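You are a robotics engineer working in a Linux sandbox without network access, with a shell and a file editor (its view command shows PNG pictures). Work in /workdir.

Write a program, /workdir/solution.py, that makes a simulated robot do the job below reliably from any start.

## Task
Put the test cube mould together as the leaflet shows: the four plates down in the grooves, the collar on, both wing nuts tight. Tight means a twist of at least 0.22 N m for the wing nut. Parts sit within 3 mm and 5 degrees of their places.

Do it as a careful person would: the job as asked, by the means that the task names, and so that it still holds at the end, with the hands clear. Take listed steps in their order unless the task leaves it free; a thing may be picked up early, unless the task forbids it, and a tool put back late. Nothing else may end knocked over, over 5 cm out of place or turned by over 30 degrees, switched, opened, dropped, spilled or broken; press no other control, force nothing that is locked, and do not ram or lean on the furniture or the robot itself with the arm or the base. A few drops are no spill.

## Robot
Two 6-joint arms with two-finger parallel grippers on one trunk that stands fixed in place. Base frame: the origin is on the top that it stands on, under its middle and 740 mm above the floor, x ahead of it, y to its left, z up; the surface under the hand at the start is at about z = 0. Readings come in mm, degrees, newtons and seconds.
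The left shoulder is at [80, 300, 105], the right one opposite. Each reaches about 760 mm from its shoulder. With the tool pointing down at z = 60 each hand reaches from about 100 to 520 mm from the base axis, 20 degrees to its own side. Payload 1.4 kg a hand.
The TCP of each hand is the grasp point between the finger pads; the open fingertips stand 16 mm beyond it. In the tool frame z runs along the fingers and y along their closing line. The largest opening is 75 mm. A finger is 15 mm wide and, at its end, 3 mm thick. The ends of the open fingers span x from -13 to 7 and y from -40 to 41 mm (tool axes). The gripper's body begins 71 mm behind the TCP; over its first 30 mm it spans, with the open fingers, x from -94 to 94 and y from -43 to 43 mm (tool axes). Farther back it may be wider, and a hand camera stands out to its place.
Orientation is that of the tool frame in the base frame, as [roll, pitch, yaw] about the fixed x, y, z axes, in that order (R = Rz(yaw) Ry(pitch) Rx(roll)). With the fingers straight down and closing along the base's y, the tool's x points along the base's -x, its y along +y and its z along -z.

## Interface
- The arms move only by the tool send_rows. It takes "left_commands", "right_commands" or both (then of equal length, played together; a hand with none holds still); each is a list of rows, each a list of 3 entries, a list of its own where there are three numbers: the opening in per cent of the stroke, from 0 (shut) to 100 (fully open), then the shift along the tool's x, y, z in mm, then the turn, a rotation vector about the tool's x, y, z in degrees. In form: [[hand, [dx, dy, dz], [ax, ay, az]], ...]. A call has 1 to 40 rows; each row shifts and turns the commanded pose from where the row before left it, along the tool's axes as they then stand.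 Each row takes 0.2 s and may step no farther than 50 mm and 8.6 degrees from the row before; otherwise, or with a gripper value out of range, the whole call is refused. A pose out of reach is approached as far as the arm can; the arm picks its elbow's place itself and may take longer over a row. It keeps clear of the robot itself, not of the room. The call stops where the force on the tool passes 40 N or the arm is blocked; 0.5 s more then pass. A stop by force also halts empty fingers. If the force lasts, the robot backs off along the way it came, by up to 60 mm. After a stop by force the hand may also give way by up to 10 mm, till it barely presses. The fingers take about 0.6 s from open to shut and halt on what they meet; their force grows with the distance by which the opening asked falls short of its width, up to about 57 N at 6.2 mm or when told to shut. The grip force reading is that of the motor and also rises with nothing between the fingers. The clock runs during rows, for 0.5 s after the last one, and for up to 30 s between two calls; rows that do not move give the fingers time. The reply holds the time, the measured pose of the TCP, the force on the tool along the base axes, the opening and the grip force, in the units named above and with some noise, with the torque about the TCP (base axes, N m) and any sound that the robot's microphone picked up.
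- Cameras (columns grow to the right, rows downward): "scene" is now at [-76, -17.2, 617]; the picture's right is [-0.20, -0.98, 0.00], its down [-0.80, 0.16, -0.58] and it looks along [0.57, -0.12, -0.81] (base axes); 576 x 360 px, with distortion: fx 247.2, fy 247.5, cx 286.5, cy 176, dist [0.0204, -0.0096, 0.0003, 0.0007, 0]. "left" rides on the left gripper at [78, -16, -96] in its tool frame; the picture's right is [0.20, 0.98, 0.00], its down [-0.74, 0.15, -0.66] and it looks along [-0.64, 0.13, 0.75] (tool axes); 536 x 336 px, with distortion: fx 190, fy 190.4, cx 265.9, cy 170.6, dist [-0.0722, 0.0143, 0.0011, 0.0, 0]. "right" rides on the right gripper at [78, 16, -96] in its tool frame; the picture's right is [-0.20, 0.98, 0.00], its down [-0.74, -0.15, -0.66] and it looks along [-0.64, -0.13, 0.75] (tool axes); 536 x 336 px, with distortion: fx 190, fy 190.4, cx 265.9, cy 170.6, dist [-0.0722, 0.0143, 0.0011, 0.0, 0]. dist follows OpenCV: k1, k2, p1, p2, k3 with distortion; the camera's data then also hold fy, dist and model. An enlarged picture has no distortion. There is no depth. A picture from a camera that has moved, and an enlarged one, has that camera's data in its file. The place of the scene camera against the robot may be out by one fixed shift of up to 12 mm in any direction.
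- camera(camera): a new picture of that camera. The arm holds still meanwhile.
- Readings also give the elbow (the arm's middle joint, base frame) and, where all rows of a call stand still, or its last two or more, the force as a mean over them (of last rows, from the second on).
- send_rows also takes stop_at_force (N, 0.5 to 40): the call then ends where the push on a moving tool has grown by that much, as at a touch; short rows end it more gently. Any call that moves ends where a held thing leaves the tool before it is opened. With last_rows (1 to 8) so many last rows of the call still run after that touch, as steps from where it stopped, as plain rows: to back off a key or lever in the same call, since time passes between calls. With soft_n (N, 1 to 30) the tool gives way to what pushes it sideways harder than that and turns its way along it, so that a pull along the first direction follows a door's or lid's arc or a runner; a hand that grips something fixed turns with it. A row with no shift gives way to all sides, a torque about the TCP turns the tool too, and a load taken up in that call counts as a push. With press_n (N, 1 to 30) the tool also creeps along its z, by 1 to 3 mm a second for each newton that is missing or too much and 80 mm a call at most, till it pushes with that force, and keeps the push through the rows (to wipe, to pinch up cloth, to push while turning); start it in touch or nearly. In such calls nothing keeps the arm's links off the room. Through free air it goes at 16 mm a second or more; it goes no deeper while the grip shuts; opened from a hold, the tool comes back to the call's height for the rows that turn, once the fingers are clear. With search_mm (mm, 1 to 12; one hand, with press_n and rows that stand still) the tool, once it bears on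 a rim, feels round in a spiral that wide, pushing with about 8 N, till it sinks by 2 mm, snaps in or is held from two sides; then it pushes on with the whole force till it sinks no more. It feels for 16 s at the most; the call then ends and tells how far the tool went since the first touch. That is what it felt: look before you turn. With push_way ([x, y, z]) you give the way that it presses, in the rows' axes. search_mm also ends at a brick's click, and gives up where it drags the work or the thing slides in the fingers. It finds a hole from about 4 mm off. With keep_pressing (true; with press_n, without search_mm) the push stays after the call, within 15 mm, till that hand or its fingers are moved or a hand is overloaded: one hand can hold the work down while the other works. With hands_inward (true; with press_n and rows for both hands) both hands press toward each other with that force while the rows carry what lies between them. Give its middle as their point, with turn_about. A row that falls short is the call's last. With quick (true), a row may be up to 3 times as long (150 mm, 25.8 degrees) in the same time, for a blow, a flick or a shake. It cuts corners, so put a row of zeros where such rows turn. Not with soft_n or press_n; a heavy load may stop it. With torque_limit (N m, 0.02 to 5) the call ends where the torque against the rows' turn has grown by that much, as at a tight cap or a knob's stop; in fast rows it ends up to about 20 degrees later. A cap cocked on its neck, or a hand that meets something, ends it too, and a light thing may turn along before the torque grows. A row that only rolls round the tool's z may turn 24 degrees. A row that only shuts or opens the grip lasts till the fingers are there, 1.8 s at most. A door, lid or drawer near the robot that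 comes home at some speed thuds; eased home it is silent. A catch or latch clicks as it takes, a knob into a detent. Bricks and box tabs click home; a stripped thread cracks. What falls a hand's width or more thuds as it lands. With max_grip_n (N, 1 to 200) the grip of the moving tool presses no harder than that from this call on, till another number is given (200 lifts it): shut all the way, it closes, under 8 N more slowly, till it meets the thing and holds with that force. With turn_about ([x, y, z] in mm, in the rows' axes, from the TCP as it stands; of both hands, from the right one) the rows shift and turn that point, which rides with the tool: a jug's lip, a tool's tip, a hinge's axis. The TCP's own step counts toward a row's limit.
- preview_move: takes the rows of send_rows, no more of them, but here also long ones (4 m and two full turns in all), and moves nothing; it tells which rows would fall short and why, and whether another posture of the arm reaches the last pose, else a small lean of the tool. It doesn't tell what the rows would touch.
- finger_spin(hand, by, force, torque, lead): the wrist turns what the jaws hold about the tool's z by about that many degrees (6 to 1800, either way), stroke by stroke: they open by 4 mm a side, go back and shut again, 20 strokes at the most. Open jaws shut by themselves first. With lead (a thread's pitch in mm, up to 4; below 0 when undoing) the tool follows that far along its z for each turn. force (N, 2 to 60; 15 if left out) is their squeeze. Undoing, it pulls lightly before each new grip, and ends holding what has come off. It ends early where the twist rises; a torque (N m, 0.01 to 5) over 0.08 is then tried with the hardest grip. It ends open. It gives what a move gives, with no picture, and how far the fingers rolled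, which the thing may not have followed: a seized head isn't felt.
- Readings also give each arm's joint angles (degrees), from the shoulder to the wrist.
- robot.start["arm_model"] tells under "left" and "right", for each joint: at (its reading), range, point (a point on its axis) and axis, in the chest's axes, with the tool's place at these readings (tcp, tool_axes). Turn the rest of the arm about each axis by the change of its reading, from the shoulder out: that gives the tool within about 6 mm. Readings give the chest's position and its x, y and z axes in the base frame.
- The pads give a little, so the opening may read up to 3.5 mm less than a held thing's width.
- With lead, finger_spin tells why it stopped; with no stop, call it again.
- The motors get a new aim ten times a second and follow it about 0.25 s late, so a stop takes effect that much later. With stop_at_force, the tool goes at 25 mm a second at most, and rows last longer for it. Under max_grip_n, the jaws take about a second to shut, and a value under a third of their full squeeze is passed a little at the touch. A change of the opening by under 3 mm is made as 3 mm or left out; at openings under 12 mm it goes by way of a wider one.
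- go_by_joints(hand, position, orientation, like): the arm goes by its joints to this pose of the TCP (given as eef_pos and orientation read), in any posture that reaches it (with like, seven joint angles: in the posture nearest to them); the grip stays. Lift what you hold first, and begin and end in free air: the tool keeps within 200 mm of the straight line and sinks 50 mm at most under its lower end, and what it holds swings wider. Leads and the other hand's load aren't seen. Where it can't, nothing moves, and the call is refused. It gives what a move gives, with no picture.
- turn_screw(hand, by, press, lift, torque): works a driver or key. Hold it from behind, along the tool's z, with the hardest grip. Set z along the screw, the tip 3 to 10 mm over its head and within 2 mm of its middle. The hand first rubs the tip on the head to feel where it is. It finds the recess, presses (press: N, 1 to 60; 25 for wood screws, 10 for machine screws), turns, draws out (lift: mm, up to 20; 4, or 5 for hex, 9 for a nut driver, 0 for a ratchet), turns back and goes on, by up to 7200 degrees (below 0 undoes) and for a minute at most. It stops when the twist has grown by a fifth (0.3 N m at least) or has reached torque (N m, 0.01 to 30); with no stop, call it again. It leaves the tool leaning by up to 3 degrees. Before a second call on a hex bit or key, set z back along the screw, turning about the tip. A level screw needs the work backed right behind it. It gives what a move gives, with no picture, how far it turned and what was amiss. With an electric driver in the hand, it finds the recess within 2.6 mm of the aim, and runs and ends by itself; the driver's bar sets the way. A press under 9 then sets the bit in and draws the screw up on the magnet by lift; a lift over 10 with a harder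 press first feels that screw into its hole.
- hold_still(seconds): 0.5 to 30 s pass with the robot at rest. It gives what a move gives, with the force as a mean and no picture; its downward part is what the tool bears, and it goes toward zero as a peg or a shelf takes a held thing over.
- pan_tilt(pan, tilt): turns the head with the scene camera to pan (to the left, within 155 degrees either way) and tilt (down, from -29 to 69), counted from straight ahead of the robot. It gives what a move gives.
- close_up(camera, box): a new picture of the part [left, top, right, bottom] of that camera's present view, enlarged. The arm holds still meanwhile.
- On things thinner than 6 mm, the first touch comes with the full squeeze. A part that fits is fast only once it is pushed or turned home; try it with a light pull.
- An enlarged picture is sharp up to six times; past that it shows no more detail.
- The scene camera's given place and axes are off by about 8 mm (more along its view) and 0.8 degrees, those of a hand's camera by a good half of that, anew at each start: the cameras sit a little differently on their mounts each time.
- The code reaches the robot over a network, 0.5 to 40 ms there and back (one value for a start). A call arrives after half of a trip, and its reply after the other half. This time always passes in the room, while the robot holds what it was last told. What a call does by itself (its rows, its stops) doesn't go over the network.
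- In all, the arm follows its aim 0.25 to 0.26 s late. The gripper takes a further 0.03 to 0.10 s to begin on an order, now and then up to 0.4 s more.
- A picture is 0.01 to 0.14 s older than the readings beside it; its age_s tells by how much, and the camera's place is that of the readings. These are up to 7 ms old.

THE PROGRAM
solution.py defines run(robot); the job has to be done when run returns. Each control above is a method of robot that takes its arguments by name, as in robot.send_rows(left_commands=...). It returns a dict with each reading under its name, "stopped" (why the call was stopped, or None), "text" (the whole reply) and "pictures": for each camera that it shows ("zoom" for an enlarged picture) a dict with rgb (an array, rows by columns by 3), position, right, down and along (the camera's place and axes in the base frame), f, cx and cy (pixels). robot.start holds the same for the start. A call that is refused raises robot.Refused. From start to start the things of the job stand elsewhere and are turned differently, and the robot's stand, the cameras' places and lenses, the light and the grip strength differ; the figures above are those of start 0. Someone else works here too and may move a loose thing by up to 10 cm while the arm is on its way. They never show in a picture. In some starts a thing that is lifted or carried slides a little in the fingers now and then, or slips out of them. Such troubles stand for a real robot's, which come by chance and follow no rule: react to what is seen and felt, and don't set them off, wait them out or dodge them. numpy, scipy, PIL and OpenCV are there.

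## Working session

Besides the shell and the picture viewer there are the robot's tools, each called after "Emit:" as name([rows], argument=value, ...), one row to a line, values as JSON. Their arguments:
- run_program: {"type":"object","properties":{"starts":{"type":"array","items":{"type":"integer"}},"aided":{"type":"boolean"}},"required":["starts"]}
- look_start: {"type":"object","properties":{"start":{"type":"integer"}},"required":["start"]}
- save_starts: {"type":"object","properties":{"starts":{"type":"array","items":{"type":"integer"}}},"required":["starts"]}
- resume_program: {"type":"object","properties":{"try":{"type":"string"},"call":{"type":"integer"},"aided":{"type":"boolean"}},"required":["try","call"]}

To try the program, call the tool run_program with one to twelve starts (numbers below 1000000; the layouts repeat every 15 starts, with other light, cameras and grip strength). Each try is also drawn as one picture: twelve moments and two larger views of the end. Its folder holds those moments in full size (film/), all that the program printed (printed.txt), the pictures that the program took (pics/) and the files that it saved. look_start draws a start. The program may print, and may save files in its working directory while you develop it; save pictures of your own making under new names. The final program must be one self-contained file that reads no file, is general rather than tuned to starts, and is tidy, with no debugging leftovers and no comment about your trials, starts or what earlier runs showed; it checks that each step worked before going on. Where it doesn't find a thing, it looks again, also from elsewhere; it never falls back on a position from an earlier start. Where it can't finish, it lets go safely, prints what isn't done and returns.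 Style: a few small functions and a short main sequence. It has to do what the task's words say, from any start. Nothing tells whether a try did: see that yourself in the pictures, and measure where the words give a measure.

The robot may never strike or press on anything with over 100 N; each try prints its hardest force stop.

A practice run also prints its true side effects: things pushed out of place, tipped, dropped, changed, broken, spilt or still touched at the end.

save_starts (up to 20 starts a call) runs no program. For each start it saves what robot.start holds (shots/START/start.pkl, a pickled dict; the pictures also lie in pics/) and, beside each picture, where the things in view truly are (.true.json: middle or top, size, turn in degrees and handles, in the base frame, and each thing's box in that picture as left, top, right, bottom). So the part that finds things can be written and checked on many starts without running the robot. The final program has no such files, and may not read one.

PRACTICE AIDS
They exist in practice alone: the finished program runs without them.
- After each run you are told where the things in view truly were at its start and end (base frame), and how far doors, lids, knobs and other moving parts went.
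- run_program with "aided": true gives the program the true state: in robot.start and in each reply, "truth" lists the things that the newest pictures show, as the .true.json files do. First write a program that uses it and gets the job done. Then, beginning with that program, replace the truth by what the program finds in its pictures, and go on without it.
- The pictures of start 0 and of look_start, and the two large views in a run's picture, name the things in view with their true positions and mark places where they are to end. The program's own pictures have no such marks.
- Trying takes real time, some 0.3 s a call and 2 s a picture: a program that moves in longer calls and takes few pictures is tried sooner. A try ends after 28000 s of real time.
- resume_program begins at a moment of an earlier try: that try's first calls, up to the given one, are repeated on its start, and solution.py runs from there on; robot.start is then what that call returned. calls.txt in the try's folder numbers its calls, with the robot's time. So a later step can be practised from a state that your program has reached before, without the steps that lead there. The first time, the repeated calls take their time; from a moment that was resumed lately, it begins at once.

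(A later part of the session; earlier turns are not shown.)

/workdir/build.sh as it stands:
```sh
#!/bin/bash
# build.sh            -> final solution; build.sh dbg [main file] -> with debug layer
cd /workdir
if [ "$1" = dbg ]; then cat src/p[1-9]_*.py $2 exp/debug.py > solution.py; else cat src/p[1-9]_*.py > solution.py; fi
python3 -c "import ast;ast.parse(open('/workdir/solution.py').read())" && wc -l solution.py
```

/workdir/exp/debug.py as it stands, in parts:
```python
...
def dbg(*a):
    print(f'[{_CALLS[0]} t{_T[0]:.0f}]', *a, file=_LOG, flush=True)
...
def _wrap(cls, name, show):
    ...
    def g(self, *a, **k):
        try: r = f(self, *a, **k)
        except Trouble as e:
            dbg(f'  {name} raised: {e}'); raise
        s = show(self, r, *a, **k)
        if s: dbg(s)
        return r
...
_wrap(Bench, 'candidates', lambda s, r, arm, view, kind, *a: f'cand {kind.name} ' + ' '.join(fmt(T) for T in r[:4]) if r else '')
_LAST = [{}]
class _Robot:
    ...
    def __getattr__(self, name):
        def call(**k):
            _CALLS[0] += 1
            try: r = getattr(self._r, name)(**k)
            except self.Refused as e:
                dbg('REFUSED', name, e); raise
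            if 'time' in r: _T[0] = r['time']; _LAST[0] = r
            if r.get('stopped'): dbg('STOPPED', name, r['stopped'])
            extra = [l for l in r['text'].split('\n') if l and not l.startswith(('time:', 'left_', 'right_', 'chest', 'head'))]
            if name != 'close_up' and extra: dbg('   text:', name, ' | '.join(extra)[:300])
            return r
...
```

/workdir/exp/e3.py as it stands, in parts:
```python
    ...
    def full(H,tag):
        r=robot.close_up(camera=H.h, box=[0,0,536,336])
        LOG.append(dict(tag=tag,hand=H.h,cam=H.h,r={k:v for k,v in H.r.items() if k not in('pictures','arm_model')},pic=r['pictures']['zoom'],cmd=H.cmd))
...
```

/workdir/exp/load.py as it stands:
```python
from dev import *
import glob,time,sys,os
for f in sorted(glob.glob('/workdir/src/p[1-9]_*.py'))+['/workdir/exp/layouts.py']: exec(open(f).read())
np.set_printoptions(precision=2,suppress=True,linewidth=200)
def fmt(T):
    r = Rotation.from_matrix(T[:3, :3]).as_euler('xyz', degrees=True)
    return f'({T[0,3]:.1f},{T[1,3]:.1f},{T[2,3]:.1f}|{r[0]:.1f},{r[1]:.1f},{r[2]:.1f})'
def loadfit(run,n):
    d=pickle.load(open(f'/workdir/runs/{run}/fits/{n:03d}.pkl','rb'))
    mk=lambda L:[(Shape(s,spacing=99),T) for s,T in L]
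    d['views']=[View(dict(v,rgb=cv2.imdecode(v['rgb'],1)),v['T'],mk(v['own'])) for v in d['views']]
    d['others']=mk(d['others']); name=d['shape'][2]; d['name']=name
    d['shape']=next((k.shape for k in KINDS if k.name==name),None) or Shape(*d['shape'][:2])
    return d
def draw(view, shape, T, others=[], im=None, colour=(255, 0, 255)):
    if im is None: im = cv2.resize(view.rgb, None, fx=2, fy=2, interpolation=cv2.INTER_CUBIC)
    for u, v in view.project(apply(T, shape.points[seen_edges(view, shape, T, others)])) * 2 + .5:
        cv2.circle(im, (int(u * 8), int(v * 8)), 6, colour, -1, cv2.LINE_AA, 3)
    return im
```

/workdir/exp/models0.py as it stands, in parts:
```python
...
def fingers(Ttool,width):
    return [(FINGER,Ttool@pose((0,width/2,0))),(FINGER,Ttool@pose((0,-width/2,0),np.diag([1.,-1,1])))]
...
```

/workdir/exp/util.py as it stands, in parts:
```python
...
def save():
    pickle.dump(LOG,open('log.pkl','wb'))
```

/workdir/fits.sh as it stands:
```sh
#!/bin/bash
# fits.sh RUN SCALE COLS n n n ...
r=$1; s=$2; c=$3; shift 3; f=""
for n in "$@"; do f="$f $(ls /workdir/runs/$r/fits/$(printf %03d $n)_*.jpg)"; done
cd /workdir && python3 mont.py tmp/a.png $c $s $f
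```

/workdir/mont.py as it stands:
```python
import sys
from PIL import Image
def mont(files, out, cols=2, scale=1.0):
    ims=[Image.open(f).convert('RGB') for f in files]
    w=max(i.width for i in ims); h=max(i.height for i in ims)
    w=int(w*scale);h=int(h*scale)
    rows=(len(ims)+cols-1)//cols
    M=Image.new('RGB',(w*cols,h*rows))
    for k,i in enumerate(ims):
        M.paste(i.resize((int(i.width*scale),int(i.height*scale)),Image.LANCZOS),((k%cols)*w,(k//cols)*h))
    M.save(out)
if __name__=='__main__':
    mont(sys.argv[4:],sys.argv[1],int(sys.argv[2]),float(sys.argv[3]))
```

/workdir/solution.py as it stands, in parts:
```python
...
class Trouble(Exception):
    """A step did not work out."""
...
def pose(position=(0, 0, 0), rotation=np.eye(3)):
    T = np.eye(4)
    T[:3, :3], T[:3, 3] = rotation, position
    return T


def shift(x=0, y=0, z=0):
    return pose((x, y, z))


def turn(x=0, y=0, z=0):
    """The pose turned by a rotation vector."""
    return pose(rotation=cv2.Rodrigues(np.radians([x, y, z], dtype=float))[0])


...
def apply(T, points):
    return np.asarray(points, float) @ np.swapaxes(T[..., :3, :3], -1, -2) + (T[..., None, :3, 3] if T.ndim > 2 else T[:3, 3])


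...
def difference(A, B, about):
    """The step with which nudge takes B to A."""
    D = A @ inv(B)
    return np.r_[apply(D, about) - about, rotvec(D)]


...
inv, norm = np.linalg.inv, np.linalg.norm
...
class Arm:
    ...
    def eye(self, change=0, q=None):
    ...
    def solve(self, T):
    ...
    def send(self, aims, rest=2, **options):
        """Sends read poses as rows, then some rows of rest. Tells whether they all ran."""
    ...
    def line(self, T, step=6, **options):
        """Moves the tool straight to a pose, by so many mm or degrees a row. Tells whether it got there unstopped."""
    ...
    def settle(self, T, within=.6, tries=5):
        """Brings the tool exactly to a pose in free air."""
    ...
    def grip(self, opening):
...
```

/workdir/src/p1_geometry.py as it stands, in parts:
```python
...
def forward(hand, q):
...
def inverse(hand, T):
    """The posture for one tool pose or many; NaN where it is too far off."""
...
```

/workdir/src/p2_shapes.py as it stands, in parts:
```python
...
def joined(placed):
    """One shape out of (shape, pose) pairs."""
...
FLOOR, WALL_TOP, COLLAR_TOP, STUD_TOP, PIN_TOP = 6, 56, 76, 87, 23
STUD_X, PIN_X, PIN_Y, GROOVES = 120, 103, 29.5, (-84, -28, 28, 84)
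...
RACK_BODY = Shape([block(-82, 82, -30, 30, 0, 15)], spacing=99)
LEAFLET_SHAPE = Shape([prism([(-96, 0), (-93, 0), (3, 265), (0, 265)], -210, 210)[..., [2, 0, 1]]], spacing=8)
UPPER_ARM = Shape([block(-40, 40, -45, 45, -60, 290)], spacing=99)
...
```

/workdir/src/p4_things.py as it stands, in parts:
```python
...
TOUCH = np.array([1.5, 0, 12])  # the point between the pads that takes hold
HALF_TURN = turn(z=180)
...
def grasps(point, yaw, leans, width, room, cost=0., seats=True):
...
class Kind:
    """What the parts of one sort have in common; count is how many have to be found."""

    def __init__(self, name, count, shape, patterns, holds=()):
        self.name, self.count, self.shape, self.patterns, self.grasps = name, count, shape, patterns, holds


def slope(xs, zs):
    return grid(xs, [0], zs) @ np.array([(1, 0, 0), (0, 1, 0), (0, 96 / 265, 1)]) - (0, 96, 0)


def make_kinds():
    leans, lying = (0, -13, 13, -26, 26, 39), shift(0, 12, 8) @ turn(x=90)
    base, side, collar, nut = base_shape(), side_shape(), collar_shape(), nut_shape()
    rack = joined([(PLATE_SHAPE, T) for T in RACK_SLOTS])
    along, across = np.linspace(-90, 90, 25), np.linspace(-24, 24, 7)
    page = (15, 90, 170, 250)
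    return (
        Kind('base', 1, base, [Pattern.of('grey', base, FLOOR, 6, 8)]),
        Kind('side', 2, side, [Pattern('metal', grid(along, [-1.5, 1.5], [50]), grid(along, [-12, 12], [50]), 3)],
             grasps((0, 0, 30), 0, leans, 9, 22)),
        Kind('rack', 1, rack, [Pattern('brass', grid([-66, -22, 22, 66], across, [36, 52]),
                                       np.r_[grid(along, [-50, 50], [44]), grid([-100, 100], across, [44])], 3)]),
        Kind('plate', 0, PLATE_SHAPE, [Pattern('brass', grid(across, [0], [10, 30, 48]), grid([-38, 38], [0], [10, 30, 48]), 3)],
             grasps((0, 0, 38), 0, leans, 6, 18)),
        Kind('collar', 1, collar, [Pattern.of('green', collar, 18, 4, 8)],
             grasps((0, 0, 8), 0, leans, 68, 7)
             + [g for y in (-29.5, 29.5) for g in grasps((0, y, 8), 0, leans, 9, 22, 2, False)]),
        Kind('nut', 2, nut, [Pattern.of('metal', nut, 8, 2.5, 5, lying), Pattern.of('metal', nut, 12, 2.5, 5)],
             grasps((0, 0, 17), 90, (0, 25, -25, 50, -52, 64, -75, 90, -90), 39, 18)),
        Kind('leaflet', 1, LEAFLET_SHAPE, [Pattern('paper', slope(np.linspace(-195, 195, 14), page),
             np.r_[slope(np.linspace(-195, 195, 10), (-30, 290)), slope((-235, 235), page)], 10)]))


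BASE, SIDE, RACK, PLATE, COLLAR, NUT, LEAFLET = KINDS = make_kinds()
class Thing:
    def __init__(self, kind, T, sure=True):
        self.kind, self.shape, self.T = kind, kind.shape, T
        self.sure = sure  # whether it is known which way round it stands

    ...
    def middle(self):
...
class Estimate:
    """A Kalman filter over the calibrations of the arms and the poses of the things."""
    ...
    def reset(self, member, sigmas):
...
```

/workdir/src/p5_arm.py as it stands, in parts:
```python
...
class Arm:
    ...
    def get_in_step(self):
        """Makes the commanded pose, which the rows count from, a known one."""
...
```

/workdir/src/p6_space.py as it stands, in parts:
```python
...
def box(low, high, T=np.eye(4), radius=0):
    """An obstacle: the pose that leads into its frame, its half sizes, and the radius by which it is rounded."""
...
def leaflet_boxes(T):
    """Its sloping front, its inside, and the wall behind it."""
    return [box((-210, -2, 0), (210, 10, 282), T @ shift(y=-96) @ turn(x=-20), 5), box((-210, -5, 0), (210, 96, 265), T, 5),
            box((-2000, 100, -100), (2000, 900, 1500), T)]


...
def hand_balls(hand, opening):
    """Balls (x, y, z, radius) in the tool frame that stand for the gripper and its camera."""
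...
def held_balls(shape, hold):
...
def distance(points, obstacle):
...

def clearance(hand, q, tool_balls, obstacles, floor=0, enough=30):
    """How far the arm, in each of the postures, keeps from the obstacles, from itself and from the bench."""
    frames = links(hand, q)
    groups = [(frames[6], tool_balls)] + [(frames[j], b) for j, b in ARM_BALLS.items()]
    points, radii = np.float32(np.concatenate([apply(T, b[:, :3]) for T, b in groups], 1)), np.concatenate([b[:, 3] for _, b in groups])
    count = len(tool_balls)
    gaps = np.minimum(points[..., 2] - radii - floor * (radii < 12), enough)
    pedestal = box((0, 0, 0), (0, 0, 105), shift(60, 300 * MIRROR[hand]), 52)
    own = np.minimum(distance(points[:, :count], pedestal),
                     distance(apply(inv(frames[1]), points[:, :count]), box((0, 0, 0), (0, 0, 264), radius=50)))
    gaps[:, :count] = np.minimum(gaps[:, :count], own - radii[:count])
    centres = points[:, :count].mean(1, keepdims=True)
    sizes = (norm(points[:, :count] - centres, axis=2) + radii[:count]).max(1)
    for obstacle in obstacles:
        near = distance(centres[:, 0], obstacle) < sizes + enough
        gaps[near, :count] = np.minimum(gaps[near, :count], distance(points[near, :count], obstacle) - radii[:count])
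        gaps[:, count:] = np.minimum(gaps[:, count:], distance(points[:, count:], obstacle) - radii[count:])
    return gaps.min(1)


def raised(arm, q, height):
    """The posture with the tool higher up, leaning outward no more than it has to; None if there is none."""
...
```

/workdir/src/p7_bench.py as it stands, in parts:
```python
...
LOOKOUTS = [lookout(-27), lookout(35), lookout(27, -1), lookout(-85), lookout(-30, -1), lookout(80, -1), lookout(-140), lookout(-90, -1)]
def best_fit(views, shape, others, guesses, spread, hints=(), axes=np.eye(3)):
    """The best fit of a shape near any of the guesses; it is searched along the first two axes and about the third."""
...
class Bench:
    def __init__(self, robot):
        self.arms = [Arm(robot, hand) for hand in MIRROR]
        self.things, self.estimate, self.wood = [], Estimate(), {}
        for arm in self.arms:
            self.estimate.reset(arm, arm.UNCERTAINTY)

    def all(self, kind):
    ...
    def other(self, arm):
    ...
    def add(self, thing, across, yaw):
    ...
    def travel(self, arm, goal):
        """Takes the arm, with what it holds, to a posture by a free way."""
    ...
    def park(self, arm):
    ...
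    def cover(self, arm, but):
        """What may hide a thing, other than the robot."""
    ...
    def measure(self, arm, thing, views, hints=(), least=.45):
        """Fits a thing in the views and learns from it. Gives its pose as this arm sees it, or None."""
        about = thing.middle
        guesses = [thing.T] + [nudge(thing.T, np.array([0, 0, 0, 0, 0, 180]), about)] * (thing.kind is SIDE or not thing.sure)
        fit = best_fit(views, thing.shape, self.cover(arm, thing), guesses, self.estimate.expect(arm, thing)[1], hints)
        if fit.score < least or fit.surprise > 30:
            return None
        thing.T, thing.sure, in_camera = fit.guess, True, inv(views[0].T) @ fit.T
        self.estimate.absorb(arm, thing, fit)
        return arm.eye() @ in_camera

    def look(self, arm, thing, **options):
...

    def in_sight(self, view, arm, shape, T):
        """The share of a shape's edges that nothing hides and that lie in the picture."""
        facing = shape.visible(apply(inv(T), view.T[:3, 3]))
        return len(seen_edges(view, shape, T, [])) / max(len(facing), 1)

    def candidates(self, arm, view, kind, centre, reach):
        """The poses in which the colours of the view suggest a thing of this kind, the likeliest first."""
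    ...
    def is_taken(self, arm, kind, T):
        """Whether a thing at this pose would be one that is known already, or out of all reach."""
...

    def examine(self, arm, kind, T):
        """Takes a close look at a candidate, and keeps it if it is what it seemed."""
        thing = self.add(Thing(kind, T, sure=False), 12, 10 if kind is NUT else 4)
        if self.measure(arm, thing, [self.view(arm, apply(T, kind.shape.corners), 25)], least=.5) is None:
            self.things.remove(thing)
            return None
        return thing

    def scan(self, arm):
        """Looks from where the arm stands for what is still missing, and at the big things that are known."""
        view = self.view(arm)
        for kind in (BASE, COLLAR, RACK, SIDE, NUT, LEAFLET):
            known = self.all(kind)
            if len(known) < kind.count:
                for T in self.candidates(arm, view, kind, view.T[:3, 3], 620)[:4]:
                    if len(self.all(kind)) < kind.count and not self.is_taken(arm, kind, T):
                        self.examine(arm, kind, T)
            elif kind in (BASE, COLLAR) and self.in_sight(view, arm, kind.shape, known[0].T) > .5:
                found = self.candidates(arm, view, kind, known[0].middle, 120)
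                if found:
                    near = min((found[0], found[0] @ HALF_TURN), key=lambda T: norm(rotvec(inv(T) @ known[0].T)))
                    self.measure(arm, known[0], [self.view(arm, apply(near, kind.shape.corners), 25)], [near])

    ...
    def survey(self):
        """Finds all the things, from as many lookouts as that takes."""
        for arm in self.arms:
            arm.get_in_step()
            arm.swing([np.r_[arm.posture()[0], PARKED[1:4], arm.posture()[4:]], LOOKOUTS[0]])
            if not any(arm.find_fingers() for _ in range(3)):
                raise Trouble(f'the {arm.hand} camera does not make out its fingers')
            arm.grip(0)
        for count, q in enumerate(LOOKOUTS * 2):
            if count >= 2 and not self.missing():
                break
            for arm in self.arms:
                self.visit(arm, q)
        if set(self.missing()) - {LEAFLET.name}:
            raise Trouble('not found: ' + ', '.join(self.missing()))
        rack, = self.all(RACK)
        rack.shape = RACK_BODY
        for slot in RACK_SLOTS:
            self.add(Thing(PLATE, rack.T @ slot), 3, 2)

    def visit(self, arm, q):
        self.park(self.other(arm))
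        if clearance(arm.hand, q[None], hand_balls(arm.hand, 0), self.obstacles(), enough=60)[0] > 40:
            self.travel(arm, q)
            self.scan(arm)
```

```bash
cd /workdir && python3 - <<'EOF'
def sub(f,a,b):
    s=open(f).read(); assert a in s,(f,a); open(f,'w').write(s.replace(a,b))
sub('src/p2_shapes.py','[(-96, 0), (-93, 0), (3, 265), (0, 265)]','[(-96, 0), (-95, 0), (55, 264), (54, 265)]')
sub('src/p4_things.py','96 / 265','150 / 265')
sub('src/p4_things.py','(0, -13, 13, -26, 26, 39)','(0, -13, 13, -26, 26, -39)')
sub('src/p4_things.py','(0, 25, -25, 50, -52, 64, -75, 90, -90)','(0, 25, -25, 50, -64, 70, -77, 90, -90)')
sub('src/p6_space.py','''box((-210, -2, 0), (210, 10, 282), T @ shift(y=-96) @ turn(x=-20), 5), box((-210, -5, 0), (210, 96, 265), T, 5)''','''box((-210, 0, 0), (210, 30, 305), T @ shift(y=-96) @ turn(x=-29.5), 8), box((-210, 0, 0), (210, 96, 170), T, 8)''')
sub('src/p6_space.py','floor=0, enough=30','skim=False, enough=30')
sub('src/p6_space.py','''from itself and from the bench."""''','''from itself and from the bench.

    With skim, the fingers may come as near to the bench as they like.
    """''')
sub('src/p6_space.py','''    gaps = np.minimum(points[..., 2] - radii - floor * (radii < 12), enough)
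''','''    gaps = points[..., 2] - radii
    gaps = np.minimum(np.where(skim & (radii < 12) & (gaps > -1), enough, gaps), enough)
''')
sub('src/p7_bench.py','''        thing.T, thing.sure, in_camera = fit.guess, True, inv(views[0].T) @ fit.T
''','''        thing.T, thing.sure, in_camera = fit.guess, True, inv(views[0].T) @ fit.T
        if thing.kind is LEAFLET:
            fit.information /= 100
''')
sub('src/p7_bench.py','''        if thing.kind is LEAFLET:
            fit.information /= 100
''','')
sub('exp/debug.py',"'chest', 'head'))]","'chest', 'head')) and 'joints allow' not in l]")
sub('exp/debug.py',"_LAST = [{}]","""_OBS = []
_absorb = Estimate.absorb
def absorb(self, arm, thing, fit):
    _OBS.append(dict(n=_N[0], hand=arm.hand, read=arm.read_pose, mount=pose(arm.mount_error) @ arm.mount, eye=arm.eye(), T=fit.T, info=fit.information, kind=thing.kind.name, id=id(thing),
                     about=apply(fit.T, thing.shape.middle), score=fit.score, held=arm.held and arm.held.kind.name, way=arm.way))
    _pickle.dump(_OBS, open('obs.pkl', 'wb')); _absorb(self, arm, thing, fit)
Estimate.absorb = absorb
_LAST = [{}]""")
EOF
cat > src/p8_handling.py <<'EOF'
# ---------------------------------------------------------------- choosing how to take a part

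HOVER = 14  # the room that a hand or a part keeps before it goes down
RELAY = 5   # the cost of setting a part down on the way


def posture_costs(arm, poses, opening, obstacles, lift):
    """How awkward it is to have the tool at each of the poses, and lift higher; infinite where it cannot be."""
    low, high = arm.solve(poses), arm.solve(shift(z=lift) @ poses)
    slack = np.minimum(arm.slack(low), arm.slack(high))
    costs, good = np.full(len(poses), np.inf), slack > .5
    if good.any():
        gaps = clearance(arm.hand, np.r_[low[good], high[good]], hand_balls(arm.hand, opening), obstacles, True, 15).reshape(2, -1).min(0)
        costs[good] = np.where(gaps > 1, np.maximum(7 - slack[good], 0)**2 / 8 + np.maximum(10 - gaps, 0)**2 / 12, np.inf)
    return costs


def hold_costs(bench, thing, poses, lift=None):
    """The cost of holding the thing at each pose, for each arm and grasp."""
    obstacles = bench.obstacles(thing)
    return np.array([g.cost / 2 + posture_costs(arm, poses @ g.T, g.opening, obstacles, lift or thing.kind.depth + HOVER)
                     for arm in bench.arms for g in thing.kind.grasps])


def rest_poses(bench, thing, count=500):
    """Poses in which the thing could be set down, clear of all else and well within the bench top."""
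    spots = bench.chance.uniform(bench.ground.min_bound, bench.ground.max_bound, (20 * count, 2))
    rests = [pattern.rest for pattern in thing.kind.patterns]
    poses = np.array([shift(x, y) @ turn(z=bench.chance.uniform(0, 360)) @ rests[k % len(rests)]
                      for k, (x, y) in enumerate(spots[bench.ground.find_simplex(spots) >= 0])])
    points = np.float32(apply(poses, held_balls(thing.shape, np.eye(4))[:, :3]))
    for obstacle in bench.obstacles(thing) + [box((60, y, 0), (60, y, 105), radius=52) for y in (-300, 300)]:
        free = distance(points, obstacle).min(1) > 20
        poses, points = poses[free], points[free]
    return poses[:count]


def plan(bench, thing, goals, entry, relays):
    """The first move on the best way to one of the goals: its cost, arm, grasp, and which goal or else which rest."""
    holds = [(arm, grasp) for arm in bench.arms for grasp in thing.kind.grasps]
    take = hold_costs(bench, thing, thing.T[None])[:, 0]
    seat = hold_costs(bench, thing, goals, entry + HOVER) + [[0 if grasp.seats else np.inf] for _, grasp in holds]
    ends, targets = seat, list(range(len(goals)))
    if relays:
        rests = rest_poses(bench, thing)
        costs, targets = hold_costs(bench, thing, rests), targets + list(rests)
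        for _ in range(3):
            onward = (costs + ends.min(1, keepdims=True)).min(0) + RELAY
            ends = np.c_[seat, costs + onward]
    k, j = np.unravel_index((take[:, None] + ends).argmin(), ends.shape)
    return take[k] + ends[k, j], *holds[k], targets[j]


# ---------------------------------------------------------------- taking and setting down

def reach(bench, arm, T):
    q = arm.solve(T)
    if arm.slack(q) < 0:
        raise Trouble(f'the {arm.hand} arm cannot reach that far')
    bench.travel(arm, q)


def approach(bench, arm, thing, hover):
    """Brings the tool over a thing, looking at it on the way; hover gives the tool's pose from the thing's."""
    above = raised(arm, arm.solve(hover(thing.T)), 50) if arm.slack(arm.solve(hover(thing.T))) > -5 else None
    if above is not None:
        bench.travel(arm, above)
        bench.check(arm, thing)
    reach(bench, arm, hover(thing.T))
    return bench.check(arm, thing)


def pick(bench, arm, thing, grasp):
    bench.park(bench.other(arm))
    arm.grip(grasp.opening)
    up = shift(z=thing.kind.depth + HOVER)
    seen = approach(bench, arm, thing, lambda T: up @ T @ grasp.T)
    goal = seen @ grasp.T
    arm.settle(shift(z=thing.kind.depth + 4) @ goal, 1)
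    if arm.line(goal, stop_at_force=22):
        arm.settle(goal, .8, 2)
        arm.grip(0)
    if arm.stopped or not -4 < arm.width - grasp.width < 1.5:
        back_off(arm, grasp.opening, up @ goal)
        raise Trouble(f'the {thing.kind.name} was not caught')
    bench.things.remove(thing)
    arm.held, arm.hold = thing, inv(grasp.T)
    arm.line(up @ goal)
    look_at_held(bench, arm)


def back_off(arm, opening, T):
    arm.grip(opening)
    arm.line(T)


def look_at_held(bench, arm):
    """Measures how the part sits in the fingers."""
    shape, T = arm.held.shape, arm.tool() @ arm.hold
    view = bench.view(arm, apply(T, shape.points), 12)
    tool = arm.tool()
    axes = np.kron(np.eye(2), tool[:3, :3])
    spread = axes @ np.diag(np.square([3, .7, 3, 1, 3, 1])) @ axes.T
    fit = best_fit([view], shape, bench.cover(arm, arm.held), [tool @ arm.hold], spread, axes=tool[:3, [0, 2, 1]].T)
    if fit.score < .35:
        raise Trouble(f'the {arm.held.kind.name} does not show in the fingers')
    arm.hold = inv(tool) @ fit.T


def release(bench, arm, opening, T):
    """Lets go of the part, which then rests at T, and lifts the hand off it."""
    thing, arm.held = arm.held, None
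    thing.T = T
    bench.add(thing, 2, 2)
    back_off(arm, opening, shift(z=thing.kind.depth + HOVER) @ arm.tool())
    return thing


def set_down(bench, arm, grasp, T):
    reach(bench, arm, shift(z=arm.held.kind.depth + HOVER) @ T @ inv(arm.hold))
    look_at_held(bench, arm)
    arm.settle(shift(z=5) @ T @ inv(arm.hold), 1)
    arm.line(shift(z=-2) @ T @ inv(arm.hold), 2)
    release(bench, arm, grasp.opening, T)


def height(arm, goal):
    return (apply(arm.tool(), TOUCH) - apply(goal, TOUCH))[2]


def insert(bench, arm, seat, entry):
    """Lowers the held part into its seat on the mould; entry is how far above it the two first meet."""
    mould, = bench.all(BASE)
    approach(bench, arm, mould, lambda T: shift(z=entry + HOVER) @ T @ seat @ inv(arm.hold))
    look_at_held(bench, arm)
    arm.settle(shift(z=entry + 4) @ mould.T @ seat @ inv(arm.hold), 1)
    for attempt in range(3):
        look_at_held(bench, arm)
        goal = bench.check(arm, mould) @ seat @ inv(arm.hold)
        arm.settle(shift(z=entry + 2) @ goal, .4)
        arm.line(shift(z=entry - 5) @ goal, 1.5)
        if height(arm, goal) > entry - 2.5:
            arm.send([], 5, press_n=8, search_mm=4, push_way=(-arm.tool()[2, :3]).tolist())
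        if height(arm, goal) < entry - 2.5:
            arm.line(shift(z=-3) @ goal, 3, stop_at_force=25)
            return
        arm.line(shift(z=entry + 4) @ goal)
    raise Trouble(f'the {arm.held.kind.name} does not go in')


EOF
cat > src/p9_task.py <<'EOF'
# ---------------------------------------------------------------- the job

SIDE_SEATS = [shift(0, -PIN_Y, FLOOR), shift(0, PIN_Y, FLOOR) @ HALF_TURN]
PLATE_SEATS = [shift(x, 0, FLOOR) @ turn(z=90) for x in GROOVES]
COLLAR_SEATS = [shift(z=WALL_TOP)]


def fit_next(bench, kind, seats, entry):
    """Makes one move toward filling one of the seats, and strikes that seat off once it is filled."""
    mould, = bench.all(BASE)
    ways = [seat @ flip for seat in seats for flip in kind.symmetries]
    for relays in (False, True):
        cost, arm, grasp, target, thing = min(((*plan(bench, thing, mould.T @ ways, entry, relays), thing)
                                               for thing in bench.all(kind)), key=lambda move: move[0])
        if cost < RELAY + 1:
            break
    if cost == np.inf:
        raise Trouble(f'no way found to move a {kind.name}')
    pick(bench, arm, thing, grasp)
    if not isinstance(target, int):
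        return set_down(bench, arm, grasp, target)
    insert(bench, arm, ways[target], entry)
    release(bench, arm, grasp.opening, mould.T @ ways[target])
    bench.look(arm, thing)
    bench.things.remove(thing)
    mould.shape = joined([(mould.shape, np.eye(4)), (thing.shape, ways[target])], mould.shape.middle)
    del seats[target // len(kind.symmetries)]


def run(robot):
    bench = Bench(robot)
    bench.survey()
    for kind, seats, entry in ((SIDE, SIDE_SEATS, PIN_TOP - FLOOR), (PLATE, PLATE_SEATS, WALL_TOP - FLOOR), (COLLAR, COLLAR_SEATS, 18)):
        seats, failures = list(seats), 0
        while seats:
            try:
                fit_next(bench, kind, seats, entry)
            except Trouble:
                failures += 1
                if failures > 2 or any(arm.held for arm in bench.arms):
                    raise
EOF
python3 - <<'EOF'
def sub(f,a,b):
    s=open(f).read(); assert a in s,(f,a); open(f,'w').write(s.replace(a,b))
sub('src/p9_task.py',', mould.shape.middle)',')')
sub('src/p4_things.py','''count is how many have to be found."""

    def __init__(self, name, count, shape, patterns, holds=()):
        self.name, self.count, self.shape, self.patterns, self.grasps = name, count, shape, patterns, holds
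''','''count is how many have to be found, depth how far the fingers reach down them."""

    def __init__(self, name, count, shape, patterns, holds=(), depth=0, symmetric=True):
        self.name, self.count, self.shape, self.patterns = name, count, shape, patterns
        self.grasps, self.depth, self.symmetries = holds, depth, [np.eye(4), HALF_TURN][:1 + symmetric]
''')
sub('src/p4_things.py','grasps((0, 0, 30), 0, leans, 9, 22))','grasps((0, 0, 30), 0, leans, 9, 22), 25, False)')
sub('src/p4_things.py','leans, 6, 18))','leans, 6, 18), 17)')
sub('src/p4_things.py','9, 22, 2, False)])','9, 22, 2, False)], 17)')
sub('src/p4_things.py','39, 18))','39, 18), 14)')
sub('src/p7_bench.py','''        for arm in self.arms:
            self.estimate.reset(arm, arm.UNCERTAINTY)
''','''        self.chance, self.ground = np.random.default_rng(0), None
        for arm in self.arms:
            self.estimate.reset(arm, arm.UNCERTAINTY)
''')
sub('src/p7_bench.py','''            self.add(Thing(PLATE, rack.T @ slot), 3, 2)
''','''            self.add(Thing(PLATE, rack.T @ slot), 3, 2)
        self.ground = Delaunay([(60, -300), (60, 300)] + [thing.middle[:2] for thing in self.things])
''')
sub('src/p7_bench.py','''    def in_sight(self''','''    def check(self, arm, thing):
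        """Looks at a thing where it should be; if it is not there, finds it anew and gives up the move."""
        seen = self.look(arm, thing)
        if seen is None:
            self.find_again(arm, thing)
            raise Trouble(f'the {thing.kind.name} was not where it had been')
        return seen

    def find_again(self, arm, thing):
        """Looks for a thing that has moved, from the lookouts that are nearest to where it was."""
        self.things.remove(thing)
        stops = [(a, q) for a in self.arms for q in LOOKOUTS]
        for a, q in sorted(stops, key=lambda s: norm(apply(s[0].eye(q=s[1]), (0, -60, 450))[:2] - thing.middle[:2]))[:10]:
            if self.visit(a, q):
                view = self.view(a)
                for T in self.candidates(a, view, thing.kind, thing.middle, 350)[:6]:
                    if not self.is_taken(a, thing.kind, T) and self.examine(a, thing, T):
                        return
        raise Trouble(f'the {thing.kind.name} is lost')

    def in_sight(self''')
sub('src/p7_bench.py','''    def examine(self, arm, kind, T):
        """Takes a close look at a candidate, and keeps it if it is what it seemed."""
        thing = self.add(Thing(kind, T, sure=False), 12, 10 if kind is NUT else 4)
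        if self.measure(arm, thing, [self.view(arm, apply(T, kind.shape.corners), 25)], least=.5) is None:
            self.things.remove(thing)
            return None
        return thing
''','''    def examine(self, arm, thing, T):
        """Takes a close look whether the thing is at about this pose, and if so counts it among the known ones."""
        thing.T, thing.sure = T, False
        self.add(thing, 12, 10 if thing.kind is NUT else 4)
        if self.measure(arm, thing, [self.view(arm, apply(T, thing.shape.corners), 25)], least=.5) is None:
            self.things.remove(thing)
        return thing.sure
''')
sub('src/p7_bench.py','self.examine(arm, kind, T)','self.examine(arm, Thing(kind), T)')
sub('src/p4_things.py','''    def __init__(self, kind, T, sure=True):
        self.kind, self.shape, self.T = kind, kind.shape, T
        self.sure = sure ''','''    def __init__(self, kind, T=None):
        self.kind, self.shape, self.T = kind, kind.shape, T
        self.sure = True ''')
sub('src/p7_bench.py','''                self.visit(arm, q)
''','''                if self.visit(arm, q):
                    self.scan(arm)
''')
sub('src/p7_bench.py','''        self.park(self.other(arm))
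        if clearance(arm.hand, q[None], hand_balls(arm.hand, 0), self.obstacles(), enough=60)[0] > 40:
            self.travel(arm, q)
            self.scan(arm)
''','''        """Takes the arm to a lookout, unless that is too near to something."""
        if clearance(arm.hand, q[None], hand_balls(arm.hand, 0), self.obstacles(), enough=60)[0] < 40:
            return False
        self.park(self.other(arm))
        self.travel(arm, q)
        return True
''')
sub('exp/debug.py','_OBS = []','''_plan = plan
def plan(bench, thing, goals, entry, relays):
    t0 = _time.time(); r = _plan(bench, thing, goals, entry, relays)
    dbg(f'plan {thing.kind.name} at {thing.middle} relays={relays}: cost {r[0]:.1f} {r[1].hand} grasp {thing.kind.grasps.index(r[2])} -> {r[3] if isinstance(r[3], int) else fmt(r[3])} {_time.time()-t0:.1f}s'); return r
_Trouble_init = Trouble.__init__
def _ti(self, *a): dbg('TROUBLE', *a); _Trouble_init(self, *a)
Trouble.__init__ = _ti
_look_at_held = look_at_held
def look_at_held(bench, arm):
    h = arm.hold; _look_at_held(bench, arm); dbg('held moved', difference(arm.hold, h, TOUCH), 'w', arm.width)
_OBS = []''')
sub('exp/debug.py',"""        try: r = f(self, *a, **k)
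        except Trouble as e:
            dbg(f'  {name} raised: {e}'); raise
""","""        r = f(self, *a, **k)
""")
EOF
./build.sh dbg
```

```text
1318 solution.py
```

Emit:
run_program(starts=[0])

```text
start 0: the program ran to its end; ended at 147 s after 71 calls; force stops 0; side effects: none; picture: runs/009_start0/film.png
truly, at the start (base frame, mm): mould base middle [312.0, 25.0, 44.0], turned 99.0 degrees; grooved side middle [115.0, 43.0, 25.0], turned -85.0 degrees; grooved side middle [363.0, 349.0, 25.0], turned 5.0 degrees; cross plate middle [235.0, -224.0, 29.0], turned -90.0 degrees; cross plate middle [235.0, -268.0, 29.0], turned -90.0 degrees; cross plate middle [235.0, -312.0, 29.0], turned -90.0 degrees; cross plate middle [235.0, -356.0, 29.0], turned -90.0 degrees; filling collar middle [456.0, -260.0, 10.0], turned 87.0 degrees; wing nut middle [122.0, 212.0, 8.0], turned -79.0 degrees; wing nut middle [501.0, 101.0, 8.0], turned -107.0 degrees; leaflet middle [673.0, 77.0, 133.0], turned -87.0 degrees
truly, at the end (base frame, mm): mould base middle [312.0, 25.0, 44.0], turned 99.0 degrees; grooved side middle [117.0, 33.0, 25.0], turned -85.0 degrees; grooved side middle [363.0, 349.0, 25.0], turned 5.0 degrees; cross plate middle [235.0, -224.0, 29.0], turned -90.0 degrees; cross plate middle [235.0, -268.0, 29.0], turned -90.0 degrees; cross plate middle [235.0, -312.0, 29.0], turned -90.0 degrees; cross plate middle [235.0, -356.0, 29.0], turned -90.0 degrees; filling collar middle [456.0, -260.0, 10.0], turned 87.0 degrees; wing nut middle [122.0, 212.0, 8.0], turned -79.0 degrees; wing nut middle [501.0, 101.0, 8.0], turned -107.0 degrees; leaflet middle [673.0, 77.0, 133.0], turned -87.0 degrees
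 line 1214, in fit_next
    insert(bench, arm, ways[target], entry)
    ~~~~~~^^^^^^^^^^^^^^^^^^^^^^^^^^^^^^^^^
  File "solution.py", line 1177, in insert
    look_at_held(bench, arm)
    ~~~~~~~~~~~~^^^^^^^^^^^^
  File "solution.py", line 1284, in look_at_held
    h = arm.hold; _look_at_held(bench, arm); dbg('held moved', difference(arm.hold, h, TOUCH), 'w', arm.width)
                  ~~~~~~~~~~~~~^^^^^^^^^^^^
  File "solution.py", line 1148, in look_at_held
    raise Trouble(f'the {arm.held.kind.name} does not show in the fingers')
<run_path>.Trouble: the side does not show in the fingers
```

```bash
cd /workdir && grep -v ' cand ' runs/009_start0/dbg.txt | sed -n '/ plan /,$p' | grep -v '^ \|thing' | cut -c1-200
```

```text
[48 t96] plan side at [118.7  43.3  25.1] relays=False: cost 0.0 left grasp 6 -> 1 0.1s
[48 t96] plan side at [352.1 361.   25. ] relays=False: cost 0.0 left grasp 6 -> 1 0.1s
[50 t110] swing right n=1 to [-35. -15.  85.  80.  57. 103.] miss [-0.  -0.4  0.4 -0.7  0.3  0.7]
[51 t111] grip left 31 -> 30.9
[53 t122] swing left n=1 to [77.8  7.9 94.8 77.2 89.9 -4.6] miss [ 0.3  0.3 -0.3 -0.2 -0.  -0.3]
[54 t122] fit#22 side sc=0.61 su=1 (116.1,41.3,-0.8|0.1,0.0,97.3) d=[-2.5 -2.1 -0.8  0.  -0.  -0.2] sig=[3.2 3.2 2.2 0.6 0.4 0.5] 0.2s
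[55 t125] swing left n=1 to [ 78.1   8.7 105.3  65.9  89.9  -4.4] miss [ 0.   0.3 -0.4  0.4  0.4  0.6]
[56 t125] fit#23 side sc=0.53 su=0 (116.8,43.4,-0.1|0.1,0.1,97.6) d=[-0.4  0.2 -0.1 -0.1 -0.   0.1] sig=[1.3 1.5 1.6 0.5 0.4 0.3] 0.2s
[57 t127]   line left {'stop_at_force': 25} miss [-0.3  0.3 -1.  -0.2  0.1 -0.4] F=[ 1.6 -1.2  0.1] 
[58 t128]   line left  miss [ 0.3 -1.3  0.5 -0.1 -0.2  0. ] F=[ 0.4  3.4 -1.4] 
[59 t129]   line left  miss [ 0.8  1.6 -0.2  0.   0.2  0.2] F=[-0.1 -3.1  0.6] 
[60 t130]   line left  miss [ 0.5 -1.5  0.8 -0.2 -0.  -0.1] F=[-0.2  4.5 -1.2] 
[61 t131]   line left  miss [ 0.   1.2 -0.6  0.1  0.1  0. ] F=[ 0.5 -4.2  0.1] 
[61 t131] settle left (117.1,41.9,71.0|-179.9,0.1,97.6) miss [ 0.   1.2 -0.6  0.1  0.1  0. ]
[62 t133]   line left {'stop_at_force': 22} miss [-0.5  0.   0.5  0.  -0.   0. ] F=[-0.1 -0.2  1.2] 
[62 t133] settle left (117.1,41.9,42.0|-179.9,0.1,97.6) miss [-0.5  0.   0.5  0.  -0.   0. ]
[63 t135] grip left 0 -> 8.8
[65 t137] fit#24 side sc=0.40 su=2 (119.0,38.3,39.1|-0.2,-1.4,97.4) d=[ 0.6 -3.1  0.4  1.9 -0.2 -0.3] sig=[0.8 3.  3.  3.  1.1 1. ] 0.2s
[65 t137] held moved [-3.3  0.1 -0.4 -0.5  1.8  0.3] w 0.0
[67 t145] swing left n=2 to [ 45.2  32.9  60.9  84.9  88.6 -32.8] miss [-0.1 -0.7  0.9 -0.2 -0.2 -0.1]
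[68 t145] fit#25 base sc=0.69 su=0 (313.0,36.3,-0.1|-0.1,0.1,-78.2) d=[-0.6  0.2 -0.1  0.1  0.1  0.1] sig=[1.6 1.6 2.2 0.5 0.4 0.4] 0.1s
[69 t147] swing left n=1 to [ 45.2  32.   73.9  72.9  88.6 -32.8] miss [ 0.2  0.4 -0.7  0.6 -0.1  0. ]
[70 t147] fit#26 base sc=0.74 su=4 (312.4,36.6,3.1|0.0,0.1,-78.3) d=[-1.   0.4  3.   0.1 -0.1 -0.1] sig=[1.2 1.5 1.8 0.4 0.4 0.3] 0.1s
[71 t147] fit#27 side sc=0.06 su=0 (341.4,40.4,35.2|0.6,-0.2,101.5) d=[-0.1  0.  -0.2 -0.1 -0.1  0. ] sig=[0.9 2.9 3.  2.9 1.2 1. ] 0.2s
[71 t147] TROUBLE the side does not show in the fingers
[71 t147] Traceback (most recent call last):
<run_path>.Trouble: the side does not show in the fingers

[71 t147] cal left [-3.2  0.1  0.6  2.6 -0.8 -0.5  0.1 -0.   0.2 -0.1 -0.2 -0.3] gap [0.8 0.6 0.7 0.6 0.6 0.9]
[71 t147] cal right [ 2.2  0.2 -1.1 -3.1  0.3 -3.  -0.  -0.  -0.  -0.  -0.1 -0.2] gap [1.1 0.5 0.5 0.5 0.9 1. ]
[71 t147] real 141s
```

```bash
cd /workdir && sed -n '60,66p' runs/009_start0/calls.txt | cut -c1-400; ./fits.sh 009_start0 0.6 2 22 23 24 26
```

```text
60 130.1 s send_rows
61 131.2 s send_rows
62 133.3 s send_rows
63 134.7 s send_rows
64 136.6 s send_rows
65 136.6 s close_up
66 137.6 s go_by_joints
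```

View /workdir/tmp/a.png

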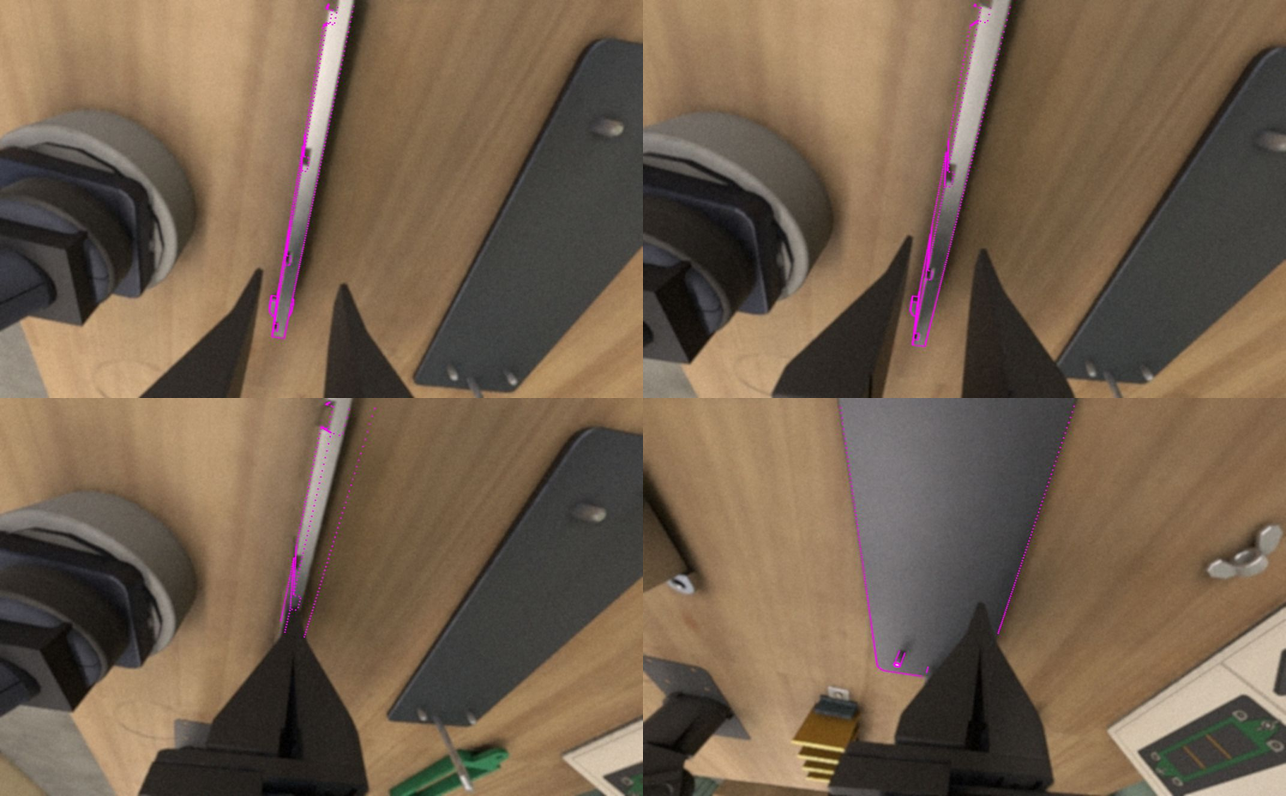

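```bash
cd /workdir && cat > exp/m2.py <<'EOF'
def run(robot):
    bench = Bench(robot); arm = bench.arms[0]; arm.get_in_step(); rows=[]
    q0 = np.array([0, 25, 85, 68, 90, 0.]); 
    def go(q, rest=2):
        arm.send([forward(arm.hand, q)], rest); rows.append(np.r_[_T[0], q - q0, inverse(arm.hand, arm.read_pose) - q0])
    a=inverse(arm.hand, arm.read_pose)
    arm.send([forward(arm.hand, q) for q in np.linspace(a, q0, 8)]); go(q0)
    F = np.array([.12, .25, .3, .45, .6, .65])
    for k in list(range(0, 8)) + list(range(8, -8, -1)) + [-8]:
        go(q0 + F * k * .5)
    for s in (2, 5, 20):
        arm.take(robot.hold_still(seconds=s)); rows.append(np.r_[_T[0], -4*F, inverse(arm.hand, arm.read_pose) - q0])
    for k in (-6, -4, -2, 0, -2, 0, -3, 0, -4, 0, -1, 0, 10, 0, -10, 0):
        go(q0 + F * k * .5)
    np.save('rows.npy', np.array(rows))
EOF
./build.sh dbg exp/m2.py
```

```text
1333 solution.py
```

Emit:
run_program(starts=[0])

```text
start 0: the program ran to its end; ended at 80 s after 47 calls; force stops 0; side effects: none; picture: runs/010_start0/film.png
truly, at the start (base frame, mm): mould base middle [312.0, 25.0, 44.0], turned 99.0 degrees; grooved side middle [115.0, 43.0, 25.0], turned -85.0 degrees; grooved side middle [363.0, 349.0, 25.0], turned 5.0 degrees; cross plate middle [235.0, -224.0, 29.0], turned -90.0 degrees; cross plate middle [235.0, -268.0, 29.0], turned -90.0 degrees; cross plate middle [235.0, -312.0, 29.0], turned -90.0 degrees; cross plate middle [235.0, -356.0, 29.0], turned -90.0 degrees; filling collar middle [456.0, -260.0, 10.0], turned 87.0 degrees; wing nut middle [122.0, 212.0, 8.0], turned -79.0 degrees; wing nut middle [501.0, 101.0, 8.0], turned -107.0 degrees; leaflet middle [673.0, 77.0, 133.0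], turned -87.0 degrees
truly, at the end (base frame, mm): mould base middle [312.0, 25.0, 44.0], turned 99.0 degrees; grooved side middle [115.0, 43.0, 25.0], turned -85.0 degrees; grooved side middle [363.0, 349.0, 25.0], turned 5.0 degrees; cross plate middle [235.0, -224.0, 29.0], turned -90.0 degrees; cross plate middle [235.0, -268.0, 29.0], turned -90.0 degrees; cross plate middle [235.0, -312.0, 29.0], turned -90.0 degrees; cross plate middle [235.0, -356.0, 29.0], turned -90.0 degrees; filling collar middle [456.0, -260.0, 10.0], turned 87.0 degrees; wing nut middle [122.0, 212.0, 8.0], turned -79.0 degrees; wing nut middle [501.0, 101.0, 8.0], turned -107.0 degrees; leaflet middle [673.0, 77.0, 133.0], turned -87.0 degrees
```

```bash
cd /workdir && python3 - <<'EOF'
import numpy as np
np.set_printoptions(precision=1,suppress=True,linewidth=200)
R=np.load('runs/010_start0/rows.npy'); F=np.array([.12, .25, .3, .45, .6, .65])
for r in R: print(f'{r[0]:5.1f} {r[1]/F[0]:5.1f}', r[7:]/F)
EOF
```

```text
  5.0   0.0 [-0.6 -0.4 -0.1  0.7 -0.8  0.8]
  6.1   0.0 [-0.7 -0.4 -0.1  0.7 -0.8  0.8]
  7.2   0.5 [-0.2  0.2  0.7  0.6 -0.6  0.9]
  8.4   1.0 [0.4 0.4 1.5 0.7 0.4 1. ]
  9.5   1.5 [1.1 0.4 2.4 0.8 0.5 1. ]
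 10.7   2.0 [1.4 1.7 2.4 1.3 1.  1. ]
 11.8   2.5 [1.4 2.1 2.3 2.  1.3 1. ]
 12.9   3.0 [2.4 2.  3.  1.9 2.5 2.1]
 14.1   3.5 [3.2 3.6 3.1 3.3 2.9 2.3]
 15.2   4.0 [3.8 3.4 4.3 3.4 3.2 3. ]
 16.4   3.5 [2.7 4.1 2.6 3.7 3.3 3. ]
 17.5   3.0 [2.5 3.6 3.1 3.4 3.1 2.9]
 18.6   2.5 [3.1 2.9 3.3 2.8 3.1 2.9]
 19.8   2.0 [2.  2.8 2.5 2.7 2.8 2.7]
 20.9   1.5 [1.9 2.8 1.3 2.6 2.3 2. ]
 22.1   1.0 [0.7 2.7 0.2 2.4 1.7 2. ]
 23.2   0.5 [0.7 1.4 0.4 1.  1.  1.2]
 24.4   0.0 [-0.3  1.2  0.3  0.7  0.7  1. ]
 25.5  -0.5 [-0.5  0.8 -0.6  0.2  0.2  0.2]
 26.6  -1.0 [-0.4  1.  -1.4  0.2 -0.3 -0.4]
 27.8  -1.5 [-1.5 -0.1 -2.  -0.6 -0.9 -0.4]
 28.9  -2.0 [-2.1 -0.3 -3.1 -0.8 -1.4 -1.2]
 30.1  -2.5 [-2.7 -0.5 -3.1 -1.1 -1.8 -2. ]
 31.2  -3.0 [-3.8 -1.5 -3.  -2.4 -2.5 -2.1]
 32.4  -3.5 [-4.1 -2.3 -3.4 -2.8 -2.7 -2.6]
 33.5  -4.0 [-4.  -2.  -5.1 -2.9 -3.3 -3.2]
 36.0  -4.0 [-4.  -1.9 -5.4 -2.8 -3.3 -3.2]
 41.5  -4.0 [-4.  -2.1 -5.5 -2.8 -3.3 -3.2]
 62.1  -4.0 [-4.1 -2.2 -5.6 -2.9 -3.3 -3.2]
 63.2  -3.0 [-3.5 -2.3 -3.5 -2.9 -3.3 -3.3]
 64.4  -2.0 [-2.5 -2.3 -2.  -2.8 -2.8 -3.1]
 65.5  -1.0 [-1.6 -1.7 -1.9 -1.3 -1.8 -2. ]
 66.7   0.0 [-1.4 -0.6 -0.6 -0.3 -1.1 -1.3]
 67.8  -1.0 [-2.4 -0.2 -1.7 -0.3 -1.2 -1.4]
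 68.9   0.0 [-0.5 -0.4  0.4 -0.5 -0.9 -1.2]
 70.1  -1.5 [-0.8 -0.6 -2.  -0.5 -1.1 -1.2]
 71.2   0.0 [-0.7 -0.2 -0.6 -0.2 -0.7 -1.1]
 72.4  -2.0 [-1.9 -0.8 -3.3 -0.5 -1.2 -1.3]
 73.5   0.0 [-0.2 -0.9 -0.1 -0.6 -0.7 -1. ]
 74.6  -0.5 [-0.8 -0.7 -0.3 -0.5 -0.7 -0.9]
 75.8   0.0 [-0.4 -0.8  0.3 -0.4 -0.5 -0.8]
 76.9   5.0 [4.1 3.6 5.9 3.7 4.2 4. ]
 78.1   0.0 [0.1 0.7 0.9 0.6 1.  0.8]
 79.2  -5.0 [-5.4 -3.5 -5.2 -3.7 -4.2 -4.5]
 80.3   0.0 [-0.6 -1.1  0.  -0.7 -0.5 -0.9]
```

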